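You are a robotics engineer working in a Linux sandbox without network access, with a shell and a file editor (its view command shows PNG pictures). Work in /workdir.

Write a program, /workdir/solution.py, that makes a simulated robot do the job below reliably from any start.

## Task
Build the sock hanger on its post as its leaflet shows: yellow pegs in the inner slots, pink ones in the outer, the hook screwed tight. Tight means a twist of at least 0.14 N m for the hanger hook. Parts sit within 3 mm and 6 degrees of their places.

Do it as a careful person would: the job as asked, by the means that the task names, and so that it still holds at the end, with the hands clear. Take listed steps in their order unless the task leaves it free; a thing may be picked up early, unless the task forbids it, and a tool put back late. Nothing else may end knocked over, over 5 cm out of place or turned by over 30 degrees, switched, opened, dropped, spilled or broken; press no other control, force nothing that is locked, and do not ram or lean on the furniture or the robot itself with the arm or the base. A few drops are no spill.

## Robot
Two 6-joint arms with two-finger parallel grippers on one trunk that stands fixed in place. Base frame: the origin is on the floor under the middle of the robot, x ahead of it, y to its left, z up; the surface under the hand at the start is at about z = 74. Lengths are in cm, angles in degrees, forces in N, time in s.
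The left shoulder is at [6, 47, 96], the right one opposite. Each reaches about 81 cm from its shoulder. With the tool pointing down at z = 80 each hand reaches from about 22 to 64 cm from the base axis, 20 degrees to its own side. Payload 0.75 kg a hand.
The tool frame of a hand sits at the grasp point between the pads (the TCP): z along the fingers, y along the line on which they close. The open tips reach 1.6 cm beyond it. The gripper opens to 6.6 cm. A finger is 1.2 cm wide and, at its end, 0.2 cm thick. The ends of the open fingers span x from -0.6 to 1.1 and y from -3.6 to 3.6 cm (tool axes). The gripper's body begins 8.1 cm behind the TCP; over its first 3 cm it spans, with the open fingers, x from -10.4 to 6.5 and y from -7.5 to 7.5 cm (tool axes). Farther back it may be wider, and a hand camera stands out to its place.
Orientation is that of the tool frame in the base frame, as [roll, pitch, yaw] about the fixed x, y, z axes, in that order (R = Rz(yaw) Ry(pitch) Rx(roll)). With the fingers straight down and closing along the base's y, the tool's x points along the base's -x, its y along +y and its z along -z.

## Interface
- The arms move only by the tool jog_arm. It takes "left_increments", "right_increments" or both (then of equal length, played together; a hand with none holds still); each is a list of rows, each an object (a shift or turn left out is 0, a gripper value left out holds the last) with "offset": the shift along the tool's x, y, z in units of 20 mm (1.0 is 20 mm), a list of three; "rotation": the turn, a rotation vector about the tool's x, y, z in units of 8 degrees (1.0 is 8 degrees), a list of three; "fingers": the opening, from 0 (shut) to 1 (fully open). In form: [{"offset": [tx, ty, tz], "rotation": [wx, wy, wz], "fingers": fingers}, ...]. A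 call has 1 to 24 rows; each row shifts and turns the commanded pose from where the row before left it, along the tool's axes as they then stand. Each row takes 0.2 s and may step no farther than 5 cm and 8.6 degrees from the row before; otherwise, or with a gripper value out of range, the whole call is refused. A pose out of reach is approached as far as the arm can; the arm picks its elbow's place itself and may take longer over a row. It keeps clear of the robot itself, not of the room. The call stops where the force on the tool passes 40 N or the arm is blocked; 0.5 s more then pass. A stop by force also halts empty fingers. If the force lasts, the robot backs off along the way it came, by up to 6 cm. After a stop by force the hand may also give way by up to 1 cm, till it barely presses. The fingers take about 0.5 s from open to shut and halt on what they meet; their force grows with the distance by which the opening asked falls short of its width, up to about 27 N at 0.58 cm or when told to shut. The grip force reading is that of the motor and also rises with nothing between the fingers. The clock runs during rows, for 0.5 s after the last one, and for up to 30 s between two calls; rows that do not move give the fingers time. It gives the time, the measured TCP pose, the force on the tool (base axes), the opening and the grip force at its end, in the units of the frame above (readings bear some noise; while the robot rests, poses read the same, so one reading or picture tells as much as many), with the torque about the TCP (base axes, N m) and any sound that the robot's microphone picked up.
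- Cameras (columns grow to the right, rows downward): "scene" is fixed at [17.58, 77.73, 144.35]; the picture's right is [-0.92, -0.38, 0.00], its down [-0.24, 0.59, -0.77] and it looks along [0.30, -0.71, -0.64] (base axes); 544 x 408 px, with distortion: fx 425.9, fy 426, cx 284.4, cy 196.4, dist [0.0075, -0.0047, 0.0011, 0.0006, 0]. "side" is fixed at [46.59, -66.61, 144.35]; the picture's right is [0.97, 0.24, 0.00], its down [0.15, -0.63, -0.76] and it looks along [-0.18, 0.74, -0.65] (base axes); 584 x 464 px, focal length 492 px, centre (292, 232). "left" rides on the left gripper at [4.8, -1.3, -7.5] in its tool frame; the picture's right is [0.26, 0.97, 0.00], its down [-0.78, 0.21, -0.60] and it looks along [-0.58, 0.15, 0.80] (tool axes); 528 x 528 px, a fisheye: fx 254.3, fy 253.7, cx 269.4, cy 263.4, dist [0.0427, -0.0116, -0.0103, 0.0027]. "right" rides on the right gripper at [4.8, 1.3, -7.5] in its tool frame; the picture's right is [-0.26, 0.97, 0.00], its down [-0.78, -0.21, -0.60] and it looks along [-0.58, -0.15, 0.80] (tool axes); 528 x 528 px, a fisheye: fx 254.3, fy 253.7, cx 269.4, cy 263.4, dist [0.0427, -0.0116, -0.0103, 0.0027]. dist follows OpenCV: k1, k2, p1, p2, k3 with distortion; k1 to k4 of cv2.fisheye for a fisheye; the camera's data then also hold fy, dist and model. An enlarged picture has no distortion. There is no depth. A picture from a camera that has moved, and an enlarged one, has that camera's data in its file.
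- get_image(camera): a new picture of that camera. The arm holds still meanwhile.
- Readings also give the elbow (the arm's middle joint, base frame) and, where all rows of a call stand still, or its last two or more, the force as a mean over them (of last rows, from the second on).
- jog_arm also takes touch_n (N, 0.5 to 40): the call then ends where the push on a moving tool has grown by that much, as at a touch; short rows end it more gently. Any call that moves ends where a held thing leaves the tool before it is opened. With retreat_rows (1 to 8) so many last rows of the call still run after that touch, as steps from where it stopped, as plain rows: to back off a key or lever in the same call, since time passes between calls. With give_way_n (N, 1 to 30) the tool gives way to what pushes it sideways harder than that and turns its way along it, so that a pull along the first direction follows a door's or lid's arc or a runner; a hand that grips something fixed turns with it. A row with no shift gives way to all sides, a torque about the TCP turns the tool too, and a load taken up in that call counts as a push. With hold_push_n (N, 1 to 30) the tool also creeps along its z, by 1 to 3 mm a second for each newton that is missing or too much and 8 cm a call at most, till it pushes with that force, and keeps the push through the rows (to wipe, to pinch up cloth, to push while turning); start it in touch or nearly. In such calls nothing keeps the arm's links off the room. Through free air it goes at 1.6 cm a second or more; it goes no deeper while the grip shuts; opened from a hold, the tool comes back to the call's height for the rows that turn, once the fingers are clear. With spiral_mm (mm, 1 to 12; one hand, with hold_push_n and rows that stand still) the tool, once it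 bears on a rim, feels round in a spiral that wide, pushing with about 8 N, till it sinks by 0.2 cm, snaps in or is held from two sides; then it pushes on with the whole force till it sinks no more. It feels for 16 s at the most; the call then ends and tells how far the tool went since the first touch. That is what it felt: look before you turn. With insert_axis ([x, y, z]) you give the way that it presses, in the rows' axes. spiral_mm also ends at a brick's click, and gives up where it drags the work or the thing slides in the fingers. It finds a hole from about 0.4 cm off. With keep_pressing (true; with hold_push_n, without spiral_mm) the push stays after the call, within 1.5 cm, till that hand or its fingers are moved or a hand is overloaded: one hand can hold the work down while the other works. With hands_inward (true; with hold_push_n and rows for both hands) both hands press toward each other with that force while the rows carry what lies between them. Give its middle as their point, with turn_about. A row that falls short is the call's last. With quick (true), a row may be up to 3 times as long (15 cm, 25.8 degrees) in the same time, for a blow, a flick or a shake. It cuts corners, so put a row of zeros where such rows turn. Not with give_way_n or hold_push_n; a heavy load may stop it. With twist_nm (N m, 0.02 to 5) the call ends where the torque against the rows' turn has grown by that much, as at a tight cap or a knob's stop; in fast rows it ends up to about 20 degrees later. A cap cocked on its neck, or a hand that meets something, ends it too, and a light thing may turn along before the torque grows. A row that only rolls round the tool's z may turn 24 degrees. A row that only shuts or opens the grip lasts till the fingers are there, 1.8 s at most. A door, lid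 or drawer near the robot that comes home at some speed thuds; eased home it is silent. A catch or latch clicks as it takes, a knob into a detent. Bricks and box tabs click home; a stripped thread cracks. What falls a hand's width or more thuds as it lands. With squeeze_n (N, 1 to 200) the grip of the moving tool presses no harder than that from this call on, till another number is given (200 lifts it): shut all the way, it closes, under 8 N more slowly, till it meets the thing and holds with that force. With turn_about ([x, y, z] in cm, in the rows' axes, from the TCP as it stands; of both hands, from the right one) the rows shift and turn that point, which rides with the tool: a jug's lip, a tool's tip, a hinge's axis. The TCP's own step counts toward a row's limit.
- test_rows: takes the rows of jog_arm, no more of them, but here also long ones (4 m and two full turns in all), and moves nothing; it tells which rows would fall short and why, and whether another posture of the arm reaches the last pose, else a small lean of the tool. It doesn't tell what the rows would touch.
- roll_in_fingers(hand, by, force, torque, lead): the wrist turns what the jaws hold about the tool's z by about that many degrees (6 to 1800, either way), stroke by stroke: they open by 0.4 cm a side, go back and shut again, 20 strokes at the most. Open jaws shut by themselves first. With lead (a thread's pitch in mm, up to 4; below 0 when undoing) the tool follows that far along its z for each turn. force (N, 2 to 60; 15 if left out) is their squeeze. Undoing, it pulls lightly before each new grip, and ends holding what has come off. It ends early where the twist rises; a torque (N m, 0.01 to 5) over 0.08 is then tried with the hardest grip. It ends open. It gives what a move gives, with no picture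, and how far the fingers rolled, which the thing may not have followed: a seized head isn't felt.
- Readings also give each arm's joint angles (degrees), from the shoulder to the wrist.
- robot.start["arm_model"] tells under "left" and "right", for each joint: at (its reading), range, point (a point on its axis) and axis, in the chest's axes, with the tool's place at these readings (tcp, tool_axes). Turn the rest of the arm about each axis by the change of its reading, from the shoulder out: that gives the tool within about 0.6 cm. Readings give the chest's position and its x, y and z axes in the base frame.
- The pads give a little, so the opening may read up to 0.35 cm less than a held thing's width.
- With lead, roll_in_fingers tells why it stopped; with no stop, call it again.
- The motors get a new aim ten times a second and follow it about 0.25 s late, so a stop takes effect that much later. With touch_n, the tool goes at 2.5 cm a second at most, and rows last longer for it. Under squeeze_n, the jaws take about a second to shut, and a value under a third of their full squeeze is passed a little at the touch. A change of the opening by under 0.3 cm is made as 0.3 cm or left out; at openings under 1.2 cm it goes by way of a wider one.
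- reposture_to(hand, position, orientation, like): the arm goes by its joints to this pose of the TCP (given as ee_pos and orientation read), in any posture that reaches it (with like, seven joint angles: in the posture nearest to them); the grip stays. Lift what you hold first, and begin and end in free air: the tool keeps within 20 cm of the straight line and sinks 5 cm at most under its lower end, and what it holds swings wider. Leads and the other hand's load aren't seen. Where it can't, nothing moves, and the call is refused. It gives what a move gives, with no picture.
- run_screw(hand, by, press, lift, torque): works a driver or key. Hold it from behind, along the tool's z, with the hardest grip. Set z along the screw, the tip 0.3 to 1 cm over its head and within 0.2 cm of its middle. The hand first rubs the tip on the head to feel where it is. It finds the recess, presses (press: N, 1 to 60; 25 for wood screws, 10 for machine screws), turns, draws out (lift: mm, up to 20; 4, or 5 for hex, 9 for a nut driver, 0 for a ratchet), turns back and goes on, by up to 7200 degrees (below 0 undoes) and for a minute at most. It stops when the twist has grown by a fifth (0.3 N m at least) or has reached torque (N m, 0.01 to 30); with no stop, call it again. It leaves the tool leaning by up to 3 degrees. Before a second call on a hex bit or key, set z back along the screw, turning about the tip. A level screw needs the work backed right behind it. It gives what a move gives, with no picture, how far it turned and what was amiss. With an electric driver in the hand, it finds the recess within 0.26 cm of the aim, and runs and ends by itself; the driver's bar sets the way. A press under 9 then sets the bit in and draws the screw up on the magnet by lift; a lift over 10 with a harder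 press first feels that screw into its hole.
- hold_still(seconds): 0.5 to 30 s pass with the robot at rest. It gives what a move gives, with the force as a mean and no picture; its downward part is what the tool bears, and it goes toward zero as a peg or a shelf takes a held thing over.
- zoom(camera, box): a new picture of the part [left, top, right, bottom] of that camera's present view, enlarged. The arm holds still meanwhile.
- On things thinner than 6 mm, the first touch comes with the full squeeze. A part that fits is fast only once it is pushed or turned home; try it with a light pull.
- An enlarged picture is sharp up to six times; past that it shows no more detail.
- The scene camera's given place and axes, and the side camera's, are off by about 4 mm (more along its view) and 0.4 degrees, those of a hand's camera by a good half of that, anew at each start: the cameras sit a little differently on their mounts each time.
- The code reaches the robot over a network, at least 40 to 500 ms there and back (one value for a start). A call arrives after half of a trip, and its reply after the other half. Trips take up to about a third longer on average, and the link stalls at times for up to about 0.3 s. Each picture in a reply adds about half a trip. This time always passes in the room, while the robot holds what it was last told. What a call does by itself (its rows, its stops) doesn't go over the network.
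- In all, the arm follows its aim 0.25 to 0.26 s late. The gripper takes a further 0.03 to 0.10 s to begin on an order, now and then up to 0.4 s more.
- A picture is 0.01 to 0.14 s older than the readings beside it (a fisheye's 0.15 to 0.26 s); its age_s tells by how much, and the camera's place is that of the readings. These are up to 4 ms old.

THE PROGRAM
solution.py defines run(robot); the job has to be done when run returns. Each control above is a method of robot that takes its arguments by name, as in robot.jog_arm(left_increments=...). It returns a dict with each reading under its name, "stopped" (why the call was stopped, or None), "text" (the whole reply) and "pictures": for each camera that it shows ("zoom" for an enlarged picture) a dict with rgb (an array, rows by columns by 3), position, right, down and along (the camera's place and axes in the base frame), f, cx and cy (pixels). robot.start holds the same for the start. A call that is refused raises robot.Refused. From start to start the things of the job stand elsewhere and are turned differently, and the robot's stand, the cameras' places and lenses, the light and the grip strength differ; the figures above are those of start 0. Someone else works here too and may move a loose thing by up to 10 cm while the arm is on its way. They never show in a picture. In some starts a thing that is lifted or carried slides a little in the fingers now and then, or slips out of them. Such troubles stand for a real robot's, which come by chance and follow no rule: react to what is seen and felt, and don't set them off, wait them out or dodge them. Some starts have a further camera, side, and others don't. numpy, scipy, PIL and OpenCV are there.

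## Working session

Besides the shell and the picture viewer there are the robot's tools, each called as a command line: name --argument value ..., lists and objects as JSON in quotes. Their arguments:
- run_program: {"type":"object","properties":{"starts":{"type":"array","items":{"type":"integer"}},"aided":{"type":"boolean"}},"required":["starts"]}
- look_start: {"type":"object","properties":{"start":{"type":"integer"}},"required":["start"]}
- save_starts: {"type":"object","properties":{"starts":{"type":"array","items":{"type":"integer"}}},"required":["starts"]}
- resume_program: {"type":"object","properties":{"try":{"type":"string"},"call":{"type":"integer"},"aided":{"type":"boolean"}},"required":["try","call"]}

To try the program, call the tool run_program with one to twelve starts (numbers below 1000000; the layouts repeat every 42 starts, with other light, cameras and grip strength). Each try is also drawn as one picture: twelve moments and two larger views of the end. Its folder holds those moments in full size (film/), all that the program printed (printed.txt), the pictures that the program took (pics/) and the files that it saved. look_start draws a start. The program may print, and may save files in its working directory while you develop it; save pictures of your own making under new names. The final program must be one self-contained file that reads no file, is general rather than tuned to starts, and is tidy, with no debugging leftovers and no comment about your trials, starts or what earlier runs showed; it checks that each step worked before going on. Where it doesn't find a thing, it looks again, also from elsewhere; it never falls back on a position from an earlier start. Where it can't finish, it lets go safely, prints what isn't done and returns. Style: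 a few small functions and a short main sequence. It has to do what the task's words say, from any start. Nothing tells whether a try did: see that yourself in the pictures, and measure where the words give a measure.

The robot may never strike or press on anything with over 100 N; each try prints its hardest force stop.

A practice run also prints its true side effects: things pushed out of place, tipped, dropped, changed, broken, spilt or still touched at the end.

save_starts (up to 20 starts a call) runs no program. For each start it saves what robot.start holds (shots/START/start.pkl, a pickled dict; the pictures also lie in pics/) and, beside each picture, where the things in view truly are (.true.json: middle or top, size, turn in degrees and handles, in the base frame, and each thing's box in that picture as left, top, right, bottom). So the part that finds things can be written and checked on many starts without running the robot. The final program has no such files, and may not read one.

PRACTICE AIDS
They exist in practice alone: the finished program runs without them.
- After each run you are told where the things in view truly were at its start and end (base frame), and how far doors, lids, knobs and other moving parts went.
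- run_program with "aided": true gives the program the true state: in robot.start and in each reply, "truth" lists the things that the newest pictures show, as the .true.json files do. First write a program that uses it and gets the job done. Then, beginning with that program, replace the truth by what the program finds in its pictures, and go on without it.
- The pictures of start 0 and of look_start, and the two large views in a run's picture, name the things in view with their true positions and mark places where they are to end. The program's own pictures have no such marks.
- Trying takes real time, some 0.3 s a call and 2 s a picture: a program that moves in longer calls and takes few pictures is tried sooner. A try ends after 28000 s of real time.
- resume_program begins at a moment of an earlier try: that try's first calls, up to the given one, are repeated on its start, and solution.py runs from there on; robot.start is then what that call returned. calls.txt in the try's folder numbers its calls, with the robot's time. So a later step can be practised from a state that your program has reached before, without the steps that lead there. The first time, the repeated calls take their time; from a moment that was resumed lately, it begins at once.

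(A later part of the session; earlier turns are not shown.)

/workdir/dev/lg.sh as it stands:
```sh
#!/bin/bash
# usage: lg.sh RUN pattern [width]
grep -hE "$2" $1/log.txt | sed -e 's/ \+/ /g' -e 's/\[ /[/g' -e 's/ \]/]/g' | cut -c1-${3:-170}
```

```bash
cd /workdir && dev/lg.sh runs/033_start4 "STEP|IDENT|locate" 250 | awk '$1>585 && $1<770' | grep -v "None cpu"; echo;  dev/lg.sh runs/033_start6 "STEP|IDENT|locate" 250 | awk '$1>262 && $1<450' | grep -v "None cpu"
```

```text
 589.7 locate HUB n 15 m 0.78 s 0.60 mid [45.28 -4.29 84.64] moved [-0.04 -0.05 0.] [-2.4 2.5 -0.] 
 589.7 STEP inspect 0.04571294861873376 cpu 0.7
 589.7 STEP truth [('hanger arm', [51.1, 1.9, 83.4], 6)]
 589.7 STEP choose ARM [52.8 32. 75.9] | l tip[10.1 0. 0.1] z[-0.7 0. -0.7] x[0.7 0. -0.7] w2.2 > r tip[2.6 0. 0.2] z[0. 0. -1.] x[1. 0. 0.] w2.2 | cost 2.9 seat [39.5 -10. 84.] entry [1. -1. 0.] cpu 1.6
 601.8 locate ARM n 27 m 0.54 s 1.00 mid [52.61 32.22 75.74] moved [-0.23 0.26 -0.17] [0.7 -0.6 0.2] REJECTED
 601.8 STEP pick_up TROUBLE the arm isn't where it was
 610.1 IDENT 124 ARM m 0.82 s 0.90 [52.67 31.94 75.44] tilt 16 OK true (array([-0.03, -0.26, -0.36]), 17) cpu 3.1
 610.1 STEP choose ARM [52.8 32. 75.7] | l tip[10.6 0. 0.6] z[-0.7 0. -0.7] x[0.7 0. -0.7] w2.2 > r tip[2.6 0. 0.2] z[0. 0. -1.] x[1. 0. 0.] w2.2 | cost 2.9 seat [39.5 -10. 84.] entry [1. 1. 0.] cpu 1.5
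 621.5 locate ARM n 27 m 0.65 s 1.00 mid [52.76 31.85 75.65] moved [-0.05 -0.18 -0.01] [-4.7 5. -1.8] REJECTED
 621.5 STEP pick_up TROUBLE the arm isn't where it was
 629.7 IDENT 127 ARM m 0.82 s 0.91 [52.65 31.91 75.61] tilt 17 OK true (array([-0.05, -0.29, -0.19]), 17) cpu 3.6
 629.7 STEP choose ARM [52.8 32. 75.9] | l tip[13.2 0. 0.4] z[-0.5 0. -0.9] x[-0.9 0. 0.5] w2.2 > r tip[2.6 0. 0.2] z[0. 0. -1.] x[1. 0. 0.] w2.2 | cost 2.9 seat [39.5 -10. 84.] entry [1. 1. 0.] cpu 1.8
 642.4 locate ARM n 15 m 0.78 s 0.96 mid [52.72 31.97 75.7] moved [-0.06 -0.01 -0.18] [-2.1 2.5 -1.] 
 648.8 locate ARM n 15 m 0.79 s 0.89 mid [52.71 31.98 75.7] moved [-0.01 0.01 0.] [0.1 0.2 0.] 
 655.3 locate ARM n 15 m 0.76 s 0.79 mid [52.48 31.79 79.89] moved [-0.05 -0.1 0.08] [-1. -0.2 -0.8] 
 655.3 STEP choose ARM [52.5 31.8 79.9] | l tip[13.2 -0. 0.5] z[-0.5 -0. -0.9] x[-0.9 -0. 0.5] w2.2 > r tip[2.6 0. 0.2] z[0. 0. -1.] x[1. 0. 0.] w2.2 | cost 3.0 seat [39.5 -10. 84.] entry [1. 1. 0.] cpu 0.2
 661.2 locate ARM n 15 m 0.73 s 0.80 mid [34.74 15.67 92.76] moved [0.02 -0.02 0.06] [0.3 -0.2 0.] 
 669.5 locate ARM n 15 m 0.76 s 0.79 mid [34.86 15.7 93.17] moved [0.13 0.03 0.45] [-0. -0.1 0.7] 
 674.8 locate ARM n 15 m 0.77 s 0.64 mid [34.86 15.71 93.25] moved [-0. 0.01 0.08] [1.4 0.9 1.6] 
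 688.5 locate ARM n 15 m 0.78 s 0.61 mid [35.08 15.49 93.34] moved [0.11 0.03 0.74] [0.4 -1.5 0.1] 
 688.5 STEP choose ARM [35. 15.4 93.3] | r tip[2.1 -0. -0.2] z[-0. 0. -1.] x[1. -0. -0.] w2.2 > l tip[10.1 0. 0.5] z[-1. 0. 0.] x[-0. 0. -1.] w2.2 > r tip[2.6 0. 0.3] z[-0.3 0. -1.] x[1. 0. -0.3] w2.2 | cost 2.9 seat [39.5 -10. 84.] entry [1. 1. 0.] 
 701.0 locate ARM n 15 m 0.70 s 0.59 mid [34.42 -4.3 99.01] moved [0.04 0.09 0.08] [-0. 0.1 -0.] 
 707.1 locate ARM n 15 m 0.74 s 0.84 mid [34.63 -4.21 98.95] moved [0.23 0.18 0.01] [-0.3 0.3 -0.4] 
 711.9 locate ARM n 15 m 0.72 s 0.90 mid [34.63 -4.22 98.96] moved [-0. -0.01 0.01] [-0.1 0.1 0.2] 
 723.6 locate ARM n 15 m 0.71 s 0.90 mid [34.61 -4.22 98.68] moved [-0.08 0.05 0.03] [-0.1 0.1 0.2] 
 723.6 STEP choose ARM [34.6 -4.2 98.7] | l tip[10. 0. 0.6] z[-1. -0. -0.] x[0. -0. -1.] w2.2 > r tip[2.6 0. 0.2] z[0. 0. -1.] x[1. 0. 0.] w2.2 | cost 2.9 seat [39.5 -10. 84.] entry [1. -1. 0.] cpu 0.2
 727.2 locate ARM n 15 m 0.71 s 0.90 mid [42.37 -14.4 92.53] moved [0.02 -0.06 0.05] [-0.2 0.1 0.1] 
 732.9 locate ARM n 15 m 0.75 s 0.65 mid [42.15 -14.4 92.35] moved [-0.21 -0.05 -0.12] [-1.5 -0.1 0.3] 
 737.1 locate ARM n 15 m 0.75 s 0.69 mid [42.16 -14.43 92.34] moved [0.01 -0.03 -0.01] [0.2 -0.2 -0.3] 
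 752.2 locate ARM n 15 m 0.77 s 0.61 mid [42.39 -14.41 92.34] moved [0.02 -0.15 0.08] [0.7 -0. 0.2] 
 752.2 STEP choose ARM [42.4 -14.5 92.3] | r tip[2.7 0. 0.] z[-0. 0. -1.] x[1. -0. -0.] w2.2 | cost 3.3 seat [39.5 -10. 84.] entry [1. 1. 0.] cpu 0.2
 759.9 locate ARM n 15 m 0.81 s 0.60 mid [39.65 -10.97 88.21] moved [0.05 -0.02 0.01] [-0.2 0.3 0.1] 
 759.9 locate HUB n 15 m 0.67 s 0.17 mid [45.28 -4.32 84.69] moved [-0. -0.03 0.05] [-1.5 1.8 -0.] 
 763.9 locate ARM n 15 m 0.81 s 0.61 mid [39.61 -9.78 86.25] moved [0.03 -0.01 -0.03] [0.1 -0. -0.1] 
 763.9 locate HUB n 15 m 0.75 s 0.21 mid [45.28 -4.29 84.58] moved [0.01 0.03 -0.11] [-2.1 2. -0.] 
 768.9 locate ARM n 15 m 0.82 s 0.61 mid [39.62 -10.22 85.23] moved [0.03 -0.02 -0.04] [-0.1 0.2 -0.] 
 768.9 locate HUB n 15 m 0.71 s 0.23 mid [45. -4.61 84.62] moved [-0.29 -0.31 0.04] [1.8 -1.6 0.] 

 262.5 locate ARM n 15 m 0.81 s 0.88 mid [50.88 -4.7 88.33] moved [-0.02 0.03 0.02] [0. -0.1 -0.] 
 262.5 locate HUB n 15 m 0.80 s 0.97 mid [45.15 0.61 84.47] moved [0.02 0.05 -0.02] [-0.1 0.1 -0.1] 
 265.4 locate ARM n 15 m 0.82 s 0.87 mid [50.75 -5.1 85.84] moved [0. 0.03 0.03] [0. -0.1 -0.] 
 265.4 locate HUB n 15 m 0.79 s 0.92 mid [45.16 0.63 84.48] moved [0.01 0.02 0.01] [-0.1 0.1 -0.1] 
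 270.1 locate ARM n 15 m 0.81 s 0.82 mid [51.3 -5.41 84.33] moved [-0.03 -0. 0.03] [-0.1 -0. 0.] 
 270.1 locate HUB n 15 m 0.79 s 0.89 mid [45.37 0.44 84.54] moved [0.21 -0.19 0.06] [2.2 3.1 -0.1] 
 274.5 locate ARM n 15 m 0.82 s 0.70 mid [51.09 -5.39 83.31] moved [-0.04 0.04 -0.03] [0.2 0. 0.1] 
 274.5 locate HUB n 15 m 0.79 s 0.90 mid [45.32 0.42 84.53] moved [-0.06 -0.02 -0.01] [2.5 2.8 -0.1] 
 274.5 STEP enter True cpu 2.0
 277.1 locate ARM n 15 m 0.82 s 0.69 mid [51.11 -5.42 83.29] moved [-0.07 0.03 -0.07] [0.7 0.5 -0.2] 
 277.1 locate HUB n 15 m 0.79 s 0.90 mid [45.36 0.38 84.54] moved [0.04 -0.04 0.] [2.9 3.2 -0.2] 
 282.3 locate HUB n 15 m 0.82 s 0.91 mid [45.32 0.42 84.53] moved [-0.04 0.04 -0.] [2.3 2.4 -0.1] 
 282.3 STEP inspect -0.001996413517691309 cpu 0.6
 282.3 STEP truth [('hanger arm', [51.1, -4.9, 83.4], 6)]
 282.3 STEP choose ARM [36.6 29.9 76.] | l tip[10.7 -0.7 0.5] z[0.3 -1. 0.] x[1. 0.3 0.] w1.0 > r tip[2.6 0. 0.4] z[0.5 0. -0.9] x[-0.9 0. -0.5] w2.2 | cost 1.2 seat [51.1 6.2 83.9] entry [1. -1. 0.] cpu 1.2
 291.6 locate ARM n 27 m 0.78 s 0.86 mid [36.73 29.87 76.29] moved [0.1 -0.05 0.3] [-1.1 -6.5 0.3] 
 295.6 locate ARM n 15 m 0.70 s 0.93 mid [36.8 29.8 75.99] moved [0.06 -0.07 -0.29] [0.8 3.7 -0.2] 
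 303.3 locate ARM n 15 m 0.69 s 0.72 mid [37.39 29.98 80.13] moved [0.32 0.04 -0.1] [0.6 2.5 -0.2] 
 303.3 STEP choose ARM [37.4 30. 80.1] | l tip[10.4 -0.5 0.5] z[0.3 -1. 0.] x[1. 0.3 -0.] w1.0 > r tip[2.6 0. 0.4] z[0.5 0. -0.9] x[-0.9 0. -0.5] w2.2 | cost 1.2 seat [51.1 6.2 83.9] entry [1. -1. 0.] cpu 0.5
 308.2 locate ARM n 15 m 0.70 s 0.73 mid [34.6 0.52 92.25] moved [0.06 -0.08 -0.1] [-0. 0.1 0.1] 
 312.8 locate ARM n 15 m 0.73 s 0.89 mid [34.53 0.68 92.44] moved [-0.12 0.14 0.2] [0.2 -0.1 0.4] 
 315.5 locate ARM n 15 m 0.74 s 0.88 mid [34.54 0.63 92.42] moved [0.01 -0.04 -0.01] [-0.2 -0.3 0.2] 
 327.1 locate ARM n 15 m 0.78 s 0.88 mid [34.52 0.63 92.25] moved [-0.02 -0.04 0.08] [-0.2 -0.1 -0.1] 
 327.1 STEP choose ARM [34.6 0.6 92.2] | r tip[2.7 -0. 0.4] z[0.5 0. -0.9] x[-0.9 -0. -0.5] w2.2 | cost 1.1 seat [51.1 6.2 83.9] entry [1. -1. 0.] cpu 0.4
 332.2 locate ARM n 27 m 0.52 s 0.88 mid [51.31 5.56 88.68] moved [-0.06 -0.01 0.02] [0. 0.1 0.] REJECTED
 347.8 STEP insert TROUBLE the arm isn't made out in the fingers
 354.2 IDENT 82 ARM m 0.80 s 0.95 [34.16 -31.93 75.42] tilt 11 OK true (array([-0.04, -0.33, -0.08]), 9) cpu 5.8
 354.2 STEP choose ARM [34.1 -31.9 75.5] | r tip[2.6 0. 0.3] z[0.3 0. -1.] x[-1. 0. -0.3] w2.2 | cost 2.1 seat [51.1 6.2 83.9] entry [-1. 1. 0.] cpu 1.6
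 368.0 locate ARM n 15 m 0.80 s 1.00 mid [34.2 -32.13 75.36] moved [0.15 -0.22 -0.14] [-1.1 -0.2 0.1] 
 371.8 locate ARM n 15 m 0.79 s 1.00 mid [34.18 -32.08 75.4] moved [-0.02 0.05 0.03] [0.6 0.4 -0.] 
 377.1 locate ARM n 15 m 0.81 s 0.91 mid [34.43 -32.06 79.63] moved [0.08 -0.04 -0.] [0. -0.4 -0.5] 
 377.1 STEP choose ARM [34.3 -31.9 79.6] | r tip[2.7 -0. 0.3] z[0.3 -0. -1.] x[-1. -0. -0.3] w2.2 > l tip[10.3 0. 1.2] z[-0.3 0. 1.] x[-1. 0. -0.3] w2.2 > r tip[2.6 0. 0.4] z[0.5 0. -0.9] x[-0.9 0. -0.5] w2.2 | cost 1.2 seat [51.1 6.2 83.9] entry [1.
 389.9 locate ARM n 15 m 0.71 s 0.91 mid [34.35 20.37 92.11] moved [-0.02 -0.02 0.13] [0.1 -0.1 -0.2] 
 397.7 locate ARM n 15 m 0.71 s 0.97 mid [34.49 20.42 91.97] moved [0.13 0. -0.03] [-0.2 0.1 0.1] 
 404.6 locate ARM n 15 m 0.66 s 0.86 mid [34.43 20.49 91.93] moved [-0.07 0.07 -0.04] [0.8 0.4 -0.6] 
 418.0 locate ARM n 27 m 0.50 s 0.75 mid [34.53 20.32 91.98] moved [0.07 -0.09 0.02] [0.6 0.6 1.3] REJECTED
 418.0 STEP choose ARM [34.5 20.4 92.] | l tip[10.3 0. 1.2] z[-0.3 0. 1.] x[-1. 0. -0.3] w2.2 > r tip[2.6 0. 0.4] z[0.5 0. -0.9] x[-0.9 0. -0.5] w2.2 | cost 1.3 seat [51.1 6.2 83.9] entry [1. -1. 0.] cpu 0.5
 435.8 locate ARM n 15 m 0.70 s 0.78 mid [34.39 10.51 92.07] moved [-0.09 -0.06 -0.05] [0.2 -0.1 0.1] 
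 444.9 locate ARM n 15 m 0.77 s 0.95 mid [34.48 10.35 92.28] moved [0.07 -0.13 0.21] [0. -0.7 0.8] 
 447.6 locate ARM n 15 m 0.72 s 0.93 mid [34.48 10.37 92.24] moved [-0.01 0.02 -0.04] [-0.3 0.1 0.5] 
```

```bash
cd /workdir && ls && wc -l src/* && cat src/10_geometry.py src/20_parts.py
```

```text
a.png
b.png
build.py
dev
mont.py
old
pics
runs
shots
solution.py
src
start0
summ.py
  171 src/10_geometry.py
  103 src/20_parts.py
  197 src/30_vision.py
   38 src/40_kinematics.py
  130 src/50_hand.py
   88 src/60_scene.py
  172 src/70_finding.py
  107 src/75_survey.py
  105 src/78_fitting.py
  162 src/80_planning.py
  180 src/85_skills.py
   84 src/90_job.py
 1537 total
import copy
import functools
import heapq
import itertools

import cv2
import numpy as np
from scipy.optimize import least_squares
from scipy.spatial import ConvexHull
from scipy.spatial.transform import Rotation

# ---------------------------------------------------------------- geometry (cm, degrees, 4 x 4 poses)

X, Y, Z = np.eye(3)
inv = np.linalg.inv
norm = np.linalg.norm


def unit(v):
    return v / np.maximum(norm(v, axis=-1, keepdims=True), 1e-9)


def soft(value, low, high):
    return np.clip((value - low) / (high - low), 0, 1)


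def shift(v):
    pose = np.tile(np.eye(4), np.shape(v)[:-1] + (1, 1))
    pose[..., :3, 3] = v
    return pose


def turn(rotvec):
    pose = shift(0 * rotvec)
    matrices = Rotation.from_rotvec(np.reshape(rotvec, (-1, 3)), degrees=True).as_matrix()
    pose[..., :3, :3] = matrices.reshape(pose.shape[:-2] + (3, 3))
    return pose


def frame(origin, y, z):
    """The pose at origin with this z axis and, as nearly as can be, this y axis."""
    z = unit(np.asarray(z, float))
    x = unit(np.cross(y, z))
    pose = shift(origin)
    pose[:3, :3] = np.column_stack([x, np.cross(z, x), z])
    return pose


def apply(pose, points):
    return points @ pose[:3, :3].T + pose[:3, 3]


def rotvec(pose):
    return Rotation.from_matrix(pose[:3, :3]).as_rotvec(degrees=True)


def angle(a, b):
    return np.degrees(np.arccos(np.clip(unit(a) @ unit(b), -1, 1)))


def gap(a, b):
    """Distance and angle between two poses."""
    return norm(a[:3, 3] - b[:3, 3]), norm(rotvec(inv(a) @ b))


def blend(a, b, share):
    pose = a @ turn(share * rotvec(inv(a) @ b))
    pose[:3, 3] = a[:3, 3] + share * (b[:3, 3] - a[:3, 3])
    return pose


def box(xs, ys, zs):
    return np.array(list(itertools.product(xs, ys, zs)), float)


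def ring(radius, z, count=36):
    a = np.arange(count) * 2 * np.pi / count
    return np.column_stack([radius * np.cos(a), radius * np.sin(a), np.full(count, z)])


def cylinder(radius, low, high, count=24):
    return np.vstack([ring(radius, low, count), ring(radius, high, count)])


def rect(xs, ys, z):
    return box(xs, ys, [z])[[0, 1, 3, 2]]


def loop(points, radius=0.0):
    return [(a, b, radius) for a, b in zip(points, np.roll(points, -1, 0))]


def prism(low, high, radius=0.0):
    return loop(low, radius) + loop(high, radius) + [(a, b, radius) for a, b in zip(low, high)]


class Solids:
    """Convex bodies, each given by its corners. rim holds points along their edges, about grain apart."""

    def __init__(self, bodies, grain=0.5):
        self.corners = [np.asarray(b, float) for b in bodies]
        hulls = [ConvexHull(b) for b in self.corners]
        planes = [np.unique(hull.equations.round(5), axis=0) for hull in hulls]
        self.first = np.cumsum([0] + [len(p) for p in planes[:-1]])
        self.planes = np.vstack(planes).astype(np.float32)
        self.extent = np.vstack(self.corners)
        self.low, self.high = self.extent.min(0), self.extent.max(0)
        self.middle = (self.low + self.high) / 2
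        self.size = norm(self.extent - self.middle, axis=1).max()
        lines = [np.linspace(a, b, 2 + int(norm(b - a) / grain))
                 for hull in hulls for face in hull.simplices for a, b, _ in loop(hull.points[face])]
        points = np.vstack([self.extent] + lines)
        self.rim = points[np.unique((points / grain).round(), axis=0, return_index=True)[1]]

    def heights(self, points):
        return points.astype(np.float32) @ self.planes[:, :3].T + self.planes[:, 3]

    def distance(self, points):
        """How far each point lies outside (negative: inside)."""
        return np.maximum.reduceat(self.heights(points), self.first, axis=-1).min(-1)

    def nearest(self, points, most):
        """The least distance of these points, or most if that is less."""
        points = points[((points > self.low - most) & (points < self.high + most)).all(1)]
        return min(most, self.distance(points).min()) if len(points) else most

    def cut(self, points, eye, grow=0.0):
        """Whether a body lies on the line from each point to the eye."""
        near, far = self.heights(points) - grow, self.heights(eye) - grow
        with np.errstate(divide='ignore', invalid='ignore'):
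            t = near / (near - far)
        enter = np.where(near > 0, np.where(far > 0, 2, t), 0)
        leave = np.where((near <= 0) & (far > 0), t, 1)
        return (np.maximum.reduceat(enter, self.first, axis=1)
                < np.minimum.reduceat(leave, self.first, axis=1)).any(1)


class Shape(Solids):
    """A part: its bodies, its colour, and points on its edges (round ones have a radius)."""

    def __init__(self, colour, bodies, edges, spacing=0.14):
        super().__init__(bodies)
        self.colour = colour
        samples = []
        for a, b, radius in edges:
            count = max(1, round(norm(b - a) / spacing))
            for share in (np.arange(count) + 0.5) / count:
                for r in {radius, -radius}:
                    samples.append([*(a + share * (b - a)), *unit(b - a), r])
        samples = np.array(samples)
        self.points, self.tangents, self.radii = samples[:, :3], samples[:, 3:6], samples[:, 6:]

    def outline(self, eye):
        """The edge points that an eye (in the part's frame) sees, with their tangents."""
        points = self.points + self.radii * unit(np.cross(self.tangents, eye - self.points))
        seen = ~self.cut(points, eye, -0.012)
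        return points[seen], self.tangents[seen]


def clearance(bodies, obstacles, most):
    """The least distance between two lists of (solids, pose), or most if that is less."""
    for other, place in obstacles:
        back = inv(place)
        for solids, pose in bodies:
            pose = back @ pose
            middle = apply(pose, solids.middle)
            if norm(middle - np.clip(middle, other.low, other.high)) < solids.size + most:
                most = solids.nearest(apply(inv(pose), other.rim), other.nearest(apply(pose, solids.rim), most))
                if most <= 0:
                    return most
    return most
# ---------------------------------------------------------------- the parts, the board and the gripper

SLOTS = {'yellow': 7.8, 'pink': 13.2}  # the slots' distances from the hub's axis
ARM_TOP = 1.0
RING = 7.62  # how high the middle of the hook's ring is
TIP = np.array([0.33, 0, 1.6])  # between the fingers' ends, in the tool frame
CAMERA = np.array([4.8, 0, -7.5])  # about where it rides
WIDE_OPEN = 6.6


def hub_shape():
    """Origin: the middle of the top face. The sockets lie on the x and y axes."""
    edges = loop(ring(3.6, 0, 72)) + loop(ring(3.6, -2.2, 72)) + [(-2.2 * Z, 0 * Z, 3.6), (Z, 2.3 * Z, 0.4)]
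    for k in range(4):
        edges += loop(apply(turn(90 * k * Z), rect((1.27, 2.93), (-0.53, 0.53), 0)))
    return Shape('teal', [cylinder(3.6, -2.2, 0), cylinder(0.4, 0, 2.4, 12)], edges)


def arm_shapes():
    """An arm, and its tenon's edges alone; in the hub's frame, as it sits in the socket on the x axis."""
    (a0, a1), (b0, b1) = [(r - 0.83, r + 0.83) for r in SLOTS.values()]
    length, width, slot, height = (1.3, 15.0), (-1.1, 1.1), (-0.57, 0.57), (0, ARM_TOP)
    tenon = ((1.3, 2.9), (-0.5, 0.5), (-2.0, 0))
    bodies = [box(length, ys, height) for ys in ((-1.1, -0.57), (0.57, 1.1))] + [box(*tenon[:2], (-2.0, ARM_TOP))]
    bodies += [box(xs, width, height) for xs in ((1.3, a0), (a1, b0), (b1, 15.0))]
    edges = []
    for xs, ys, zs in ((length, width, height), tenon, ((a0, a1), slot, height), ((b0, b1), slot, height)):
        edges += prism(rect(xs, ys, zs[0]), rect(xs, ys, zs[1]))
    root, end = [rect(*tenon[:2], z) for z in (0, -2.0)]
    return Shape('white', bodies, edges), Shape('white', bodies, loop(end) + [(a, b, 0) for a, b in zip(root, end)], 0.07)


def peg_shape(colour):
    """Origin: under the middle of the head."""
    core, bevel = ((-0.95, 0.95), (-0.53, 0.53), (0.15, 1.05)), 0.15
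    outward = unit(np.array([v for v in itertools.product((-1.0, 0, 1), repeat=3) if any(v)]))
    head = (box(*core)[:, None] + bevel * outward).reshape(-1, 3)
    neck, knee, tip = [rect((-x, x), (-0.5, 0.5), z) for x, z in ((0.75, 0), (0.75, -4.8), (0.33, -5.8))]
    edges = prism(*[rect(*core[:2], z) for z in core[2]], bevel) + loop(neck) + loop(tip)
    edges += [(a, b, 0) for a, b in zip([*neck, *knee], [*knee, *tip])]
    return Shape(colour, [head, np.vstack([neck, knee, tip])], edges, 0.1)


def hook_shape():
    """Origin: under the middle of the disc. The wire lies in the x-z plane."""
    sweep = np.radians(np.linspace(235, -20, 9))
    wire = np.vstack([3.25 * Z, 4.8 * Z, RING * Z + 2.2 * np.column_stack([np.cos(sweep), 0 * sweep, np.sin(sweep)])])
    foot, shoulder, neck = [ring(radius, z, 12) for radius, z in ((1.4, 0.6), (1.4, 2.55), (0.5, 3.25))]
    bodies = [cylinder(2.8, 0, 0.6), np.vstack([foot, shoulder, neck])]
    edges = loop(ring(2.8, 0, 48)) + loop(ring(2.8, 0.6, 48)) + loop(foot)
    edges += [(0 * Z, 0.6 * Z, 2.8), (0.6 * Z, 2.55 * Z, 1.38)]
    for a, b in zip(wire, wire[1:]):
        bodies.append(apply(frame(a, Y, b - a), cylinder(0.38, 0, norm(b - a), 8)))
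        edges.append((a, b, 0.38))
    return Shape('teal', bodies, edges)


HUB, (ARM, TENON), HOOK = hub_shape(), arm_shapes(), hook_shape()
FLIP = shift(ARM_TOP * Z) @ turn(180 * X)  # turns an arm upside down
PEGS = {colour: peg_shape(colour) for colour in SLOTS}
NAMES = {ARM: 'arm', HOOK: 'hook', **{shape: colour + ' peg' for colour, shape in PEGS.items()}}

# The board's frame: its origin is the hub's, x points away from the robot and y along the board.
BOARD_TOP, TABLE_TOP, RACK_TOP = -9.6, -10.5, -3.2
BOARD_X, BOARD_Y, RACK_X = (-16.3, 17.3), (-41, 41), (-0.5, 7.5)
GROUND = Solids([box((-60, 60), (-80, 80), (TABLE_TOP - 9, TABLE_TOP)),
                 box(BOARD_X, BOARD_Y, (TABLE_TOP - 9, BOARD_TOP))], 200)
POST = Solids([apply(turn(45 * Z), box((-2.3, 2.3), (-2.3, 2.3), (BOARD_TOP, -2.2)))], 0.8)
RACKS = Solids([box((x - 1.25, x + 1.25), (-38.7, -18.4), (RACK_TOP - 1, RACK_TOP)) for x in RACK_X]
               + [box((x - 1.25, x + 1.25), ys, (BOARD_TOP, RACK_TOP)) for x in RACK_X
                  for ys in ((-38.7, -37.7), (-19.4, -18.4))], 0.8)
RESTS = Solids([box((x - 1.6, x + 1.6), (y - 0.4, y + 0.4), (BOARD_TOP, BOARD_TOP + 2.4))
                for x in (-10.8, -3.8, 3.2, 10.2) for y in (26.3, 32.8)], 0.8)
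LEAFLET = Solids([np.vstack([box((17.8, 42), (-27, 28), [TABLE_TOP]), box((37, 42), (-27, 28), [17])])], 3)
STAND = Solids([box((-40, 18), (-65, 65), (0, 84))], 200)  # what the robot stands on, in the base frame


def blade(opening, side):
    """A finger's end and its section 4.7 cm farther back."""
    sections = (((-0.17, 0.84), (0, 0.146), 1.6), ((-2.02, 1.71), (0.55, 2.45), -3.1))
    return [(rect(*section) + opening / 2 * Y) * [1, side, 1] for section in sections]


@functools.cache
def fingers(opening):
    bodies, edges = [], []
    for side in (-1, 1):
        tip, middle = blade(opening, side)
        ys = side * (opening / 2 + np.array([0.7, 2.85]))
        knuckle = np.vstack([middle, box((-2.8, 2.9), ys, (-4.1, -5.3)), box((-2.1, 2.1), ys, [-7.7])])
        bodies += [np.vstack([tip, middle]), knuckle]
        edges += loop(tip) + [(a, a + 0.7 * (b - a), 0) for a, b in zip(tip, middle)]
    return Shape('grey', bodies, edges, 0.1)


RAIL = Solids([box((-2.2, 2.2), (-7.6, 7.6), (-10.3, -7.7))], 1.0)
HOUSING = Solids([box((2, 6.7), (-2.4, 2.4), (-10.3, -7.0)), box((-4.2, 2.5), (-2.5, 2.5), (-14, -8.3)),
                  box((-10.5, -4), (-2.8, 2.8), (-14.6, -10)), cylinder(4.2, -24, -14, 8)], 1.0)
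LIMBS = Solids([box((-3, 9), (-5, 5), (0, 33))], 3), Solids([cylinder(3.8, -3, 30, 8)], 3)


def gripper(pose, opening):
    return [(fingers(round(opening, 1)), pose), (RAIL, pose), (HOUSING, pose)]
```

```bash
cd /workdir && cat src/30_vision.py src/40_kinematics.py
```

```text
# ---------------------------------------------------------------- pictures and fitting parts to them


class View:
    """One picture with its camera. pose is the camera's place in the base frame, as read."""

    def __init__(self, picture):
        self.pose = shift(picture['position'])
        self.pose[:3, :3] = Rotation.from_matrix(
            np.column_stack([picture[k] for k in ('right', 'down', 'along')])).as_matrix()
        self.focal = np.array([picture['f'], picture.get('fy', picture['f'])])
        self.centre = np.array([picture['cx'], picture['cy']]) - 0.5
        self.fisheye = picture['dist'] if picture.get('model') == 'fisheye' else None
        self.rgb = picture['rgb']
        self.image = cv2.GaussianBlur(self.rgb.astype(np.float32), (0, 0), 0.8) + 12
        self.masks = {}
        self.screens = []

    def bend(self, theta):
        return theta * np.polyval([*self.fisheye[::-1], 1], theta ** 2)

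    def project(self, points):
        """Pixels of points given in the camera's frame."""
        flat = points[..., :2]
        if self.fisheye is None:
            return flat / np.maximum(points[..., 2:], 0.1) * self.focal + self.centre
        theta = np.arctan2(norm(flat, axis=-1, keepdims=True), points[..., 2:])
        return unit(flat) * self.bend(np.minimum(theta, 1.4)) * self.focal + self.centre

    def rays(self, pixels):
        flat = (pixels - self.centre) / self.focal
        if self.fisheye is None:
            return unit(np.concatenate([flat, np.ones_like(flat[..., :1])], -1))
        table = np.linspace(0, 1.4, 200)
        theta = np.interp(norm(flat, axis=-1, keepdims=True), self.bend(table), table)
        return np.concatenate([unit(flat) * np.sin(theta), np.cos(theta)], -1)

    def inside(self, pixels, margin=2):
        return ((pixels > margin) & (pixels < np.array(self.rgb.shape[1::-1]) - 1 - margin)).all(-1)

    def sees(self, points):
        return (self.inside(self.project(points)) & (points[:, 2] > 0)).any()

    def hidden(self):
        """The pixels that fingers and known parts cover."""
        covered = np.zeros(self.rgb.shape[:2], np.uint8)
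        for solids, place, _ in self.screens:
            if isinstance(solids, Shape):
                covered |= silhouette(self, solids, place)
        return covered

    def mask(self, colour):
        """How well each pixel matches a part's colour, from 0 to 1."""
        if colour not in self.masks:
            r, g, b = np.moveaxis(np.log(self.image), 2, 0)
            self.masks[colour] = {
                'teal': lambda: soft(np.minimum(g, b + 0.05) - r, 0.2, 0.42),
                'yellow': lambda: soft(g - b, 0.62, 0.95) * soft(r - g, 0.65, 0.45),
                'pink': lambda: soft(r - g, 0.22, 0.36) * soft(b - g, -0.12, 0.02),
                'white': lambda: soft(r - b, 0.42, 0.24) * soft(g - r, 0.12, 0.04) * soft(r - g, 0.3, 0.2)
                * soft(g, 4.1, 4.5),
                'grey': lambda: soft(r - b, 0.42, 0.24) * soft(g - r, 0.12, 0.04),
            }[colour]().astype(np.float32)
        return self.masks[colour]


def sample(image, pixels):
    return cv2.remap(image, pixels.astype(np.float32), None, cv2.INTER_LINEAR, borderMode=cv2.BORDER_REPLICATE)


def nudge(pose, pivot, step):
    """Shift a pose by step[:3] and turn it by step[3:] about a point, all in its own frame."""
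    return pose @ shift(pivot + step[:3]) @ turn(step[3:]) @ shift(-pivot)


class EdgeScan:
    """Edge strength across a part's outline, for a part at a pose in the camera's frame."""

    def __init__(self, view, shape, pose, span, most=420):
        eye = inv(pose)[:3, 3]
        points, tangents = shape.outline(eye)
        total = len(points)
        keep = view.inside(view.project(apply(pose, points))) & (norm(np.cross(tangents, unit(eye - points)), axis=1) > 0.2)
        for solids, place, grow in view.screens:
            keep &= ~solids.cut(apply(inv(place) @ pose, points), inv(place)[:3, 3], grow)
        self.share = keep.sum() / max(total, 1)
        keep = np.flatnonzero(keep)[::max(1, int(np.ceil(keep.sum() / most)))]
        self.view, self.points, tangents = view, points[keep], tangents[keep]
        if len(keep) < 12:
            self.share = 0
            return
        self.pixels = view.project(apply(pose, self.points))
        along = unit(view.project(apply(pose, self.points + 0.01 * tangents)) - self.pixels)
        self.across = along[:, ::-1] * [-1, 1]
        self.steps = np.arange(-span - 1, span + 2)
        line = self.pixels[:, None] + self.steps[:, None] * self.across[:, None]
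        tone = sum(sample(view.image, line + k * along[:, None]) for k in (-1.5, 0, 1.5)) / 3
        slope = norm(np.gradient(tone, axis=1), axis=2)
        strength = slope ** 2 / (slope ** 2 + (0.03 * tone.mean(2)) ** 2)
        strength *= (slope / (cv2.dilate(slope, np.ones((1, 5))) + 1e-6)) ** 4
        self.inner = True
        for side in (-1, 1):
            beyond = apply(inv(pose), 200 * view.rays(self.pixels + 2 * side * self.across))
            solid = shape.cut(beyond, eye)
            match = sample(view.mask(shape.colour), line + 2.5 * side * self.across[:, None])
            strength *= np.where(solid[:, None], 0.35 + 0.65 * match, 1 - 0.6 * match)
            self.inner &= solid
        self.strength = strength * view.inside(line, 1)

    def offsets(self, pose):
        return ((self.view.project(apply(pose, self.points)) - self.pixels) * self.across).sum(1)

    def pull(self, pose, width):
        """For each point: how far off the likeliest edge lies, and how sure that is."""
        apart = self.steps - self.offsets(pose)[:, None]
        weight = self.strength * np.exp(-0.5 * (apart / width) ** 2)
        total = weight.sum(1)
        return (weight * apart).sum(1) / (total + 1e-9), total / (total + 0.25) * (~self.inner | (width < 5))

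    def hits(self, pose):
        miss, sure = self.pull(pose, 1.0)
        return sure * (abs(miss) < 0.8)


class Fit:
    """A part's pose in the camera's frame, the share of its outline in view and how much of that matches."""

    def __init__(self, pose, share=0.0, match=0.0, info=None):
        self.pose, self.share, self.match, self.info = pose, share, match, info


def fit(view, shape, guess, slack=(0.5, 4.0), span=12, axes=np.eye(3), start=None):
    """Draw a part's outline, from the guess or from another start, onto the edges within span pixels.

    slack: how far (cm, degrees) the guess may be off, along and about these axes of the part's frame."""
    pose, basis = guess if start is None else start, np.kron(np.eye(2), axes)
    stiffness = basis / np.concatenate([np.broadcast_to(s, 3) for s in slack]) ** 2.0 @ basis.T
    probes = [nudge(np.eye(4), shape.middle, 0.01 * e) for e in np.eye(6)]
    widths = [w for w in (24, 16, 11, 8, 5.5, 4, 2.8, 2, 1.4, 1.2) if w <= span / 2]
    for k, width in enumerate(widths):
        if k % 2 == 0:
            scan = EdgeScan(view, shape, pose, int(2.5 * width + 2))
            if not scan.share:
                return Fit(pose)
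            slopes = np.column_stack([scan.offsets(pose @ probe) / 0.01 for probe in probes])
        for _ in range(4):
            miss, sure = scan.pull(pose, width)
            weighted = slopes.T * sure / (width + 1) ** 2 / 2
            away = inv(pose) @ guess
            back = np.concatenate([apply(away, shape.middle) - shape.middle, rotvec(away)])
            info = weighted @ slopes
            pose = nudge(pose, shape.middle, 1.3 * np.linalg.solve(info + stiffness, weighted @ miss + stiffness @ back))
    return Fit(pose, scan.share, np.average(scan.hits(pose), weights=1 - 0.7 * scan.inner), info / 100 + stiffness)


def match_outlines(view, shape, poses, reach):
    """Slide the silhouette of each pose (all about one point) by up to reach over the part's colour.

    Gives the best score and its pose."""
    middle = apply(poses[0], shape.middle)
    facing = frame(0 * Z, Y, middle)
    cell = shape.size / 32
    focal, half, slide = norm(middle) / cell, 42, int(reach / cell) + 1
    axis = np.arange(-half - slide, half + slide + 1) / focal
    rays = apply(facing, np.dstack([*np.meshgrid(axis, axis), np.ones((len(axis),) * 2)]))
    pixels = view.project(rays)
    known = view.inside(pixels, 0) & (rays[..., 2] > 0.1)
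    known &= sample(view.hidden(), pixels) == 0
    patch = np.where(known, 2 * sample(view.mask(shape.colour), pixels) - 1, -0.1).astype(np.float32)
    away = norm(np.dstack(np.mgrid[-slide:slide + 1, -slide:slide + 1]), axis=2) / slide
    found = []
    for pose in poses:
        stencil = np.zeros((2 * half + 1,) * 2, np.uint8)
        local = inv(facing) @ pose
        for body in shape.corners:
            p = apply(local, body)
            corners = ((p[:, :2] / np.maximum(p[:, 2:], 0.1) * focal + half) * 8).astype(np.int32)
            cv2.fillConvexPoly(stencil, cv2.convexHull(corners), 1, shift=3)
        halo = cv2.dilate(stencil, np.ones((9, 9), np.uint8)) - stencil
        scores = cv2.matchTemplate(patch, (stencil - 0.5 * halo).astype(np.float32), cv2.TM_CCORR)
        scores -= 0.5 * halo.sum() + 0.05 * stencil.sum() * away ** 2
        row, col = np.unravel_index(scores.argmax(), scores.shape)
        moved = unit(apply(facing, np.array([col - slide, row - slide, focal]))) * norm(middle)
        found.append((scores[row, col] * cell ** 2, shift(moved - middle) @ pose))
    return max(found, key=lambda f: f[0])


def silhouette(view, solids, pose):
    """The pixels that bodies at this pose in the camera's frame cover."""
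    covered = np.zeros(view.rgb.shape[:2], np.uint8)
    for body in solids.corners:
        points = apply(pose, body)
        points = (points[:, None] + np.linspace(0, 1, 9)[:, None, None, None] * (points - points[:, None])).reshape(-1, 3)
        points = points[points[:, 2] > 0.5]
        if len(points):
            cv2.fillConvexPoly(covered, cv2.convexHull(np.clip(view.project(points), -3e4, 3e4).astype(np.int32)), 1)
    return covered
# ---------------------------------------------------------------- the arms' kinematics

UPPER_ARM, FOREARM, HAND = np.array([6.0, 0, 30]), 30.0, 20.0
AXES = np.array([Z, Y, Y, Z, Y, Z])
LOW = np.array([-175.0, -104, 2, -175, -105, -175])
HIGH = np.array([175.0, 70, 178, 175, 126, 175])
NEVER = np.inf  # the cost of what can't be done


def links(shoulder, joints):
    """The frames of the six joints and of the TCP, for one set of joint angles or for many."""
    joints = np.asarray(joints, float)
    pose = np.broadcast_to(shift(shoulder), joints.shape[:-1] + (4, 4))
    frames = []
    for k, link in enumerate((0 * Z, 0 * Z, UPPER_ARM, 0 * Z, FOREARM * Z, 0 * Z)):
        pose = pose @ shift(link) @ turn(joints[..., k, None] * AXES[k])
        frames.append(pose)
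    return frames + [pose @ shift(HAND * Z)]


def solve(shoulder, poses):
    """Joint angles (elbow up, wrist bent down) for one TCP pose or for many; a stretched arm where it's too far."""
    wrist = poses[..., :3, 3] - HAND * poses[..., :3, 2] - shoulder
    upper, kink = norm(UPPER_ARM), np.arctan2(UPPER_ARM[0], UPPER_ARM[2])
    bend = np.arccos(np.clip(((wrist ** 2).sum(-1) - upper ** 2 - FOREARM ** 2) / (2 * upper * FOREARM), -1, 1))
    waist = np.arctan2(wrist[..., 1], wrist[..., 0])
    lean = (np.arctan2(norm(wrist[..., :2], axis=-1), wrist[..., 2])
            - np.arctan2(FOREARM * np.sin(bend), upper + FOREARM * np.cos(bend)))
    forearm = turn(np.degrees(waist)[..., None] * Z) @ turn(np.degrees(lean + bend)[..., None] * Y)
    r = np.swapaxes(forearm[..., :3, :3], -1, -2) @ poses[..., :3, :3]
    return np.degrees(np.stack([waist, lean - kink, bend + kink, np.arctan2(r[..., 1, 2], r[..., 0, 2]),
                                np.arccos(np.clip(r[..., 2, 2], -1, 1)), np.arctan2(r[..., 2, 1], -r[..., 2, 0])], -1))


def strain(joints):
    """0 for an easy posture; it grows toward limits, a stretched elbow or a straight wrist, and is NEVER there."""
    spare = np.minimum(joints - np.maximum(LOW + 5, [-90, -90, 30, -180, 13, -180]), HIGH - 5 - joints)
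    return np.where(spare.min(-1) > 0, (soft(spare, np.array([10, 8, 22, 25, 15, 25]), 0) ** 2).sum(-1), NEVER)
```

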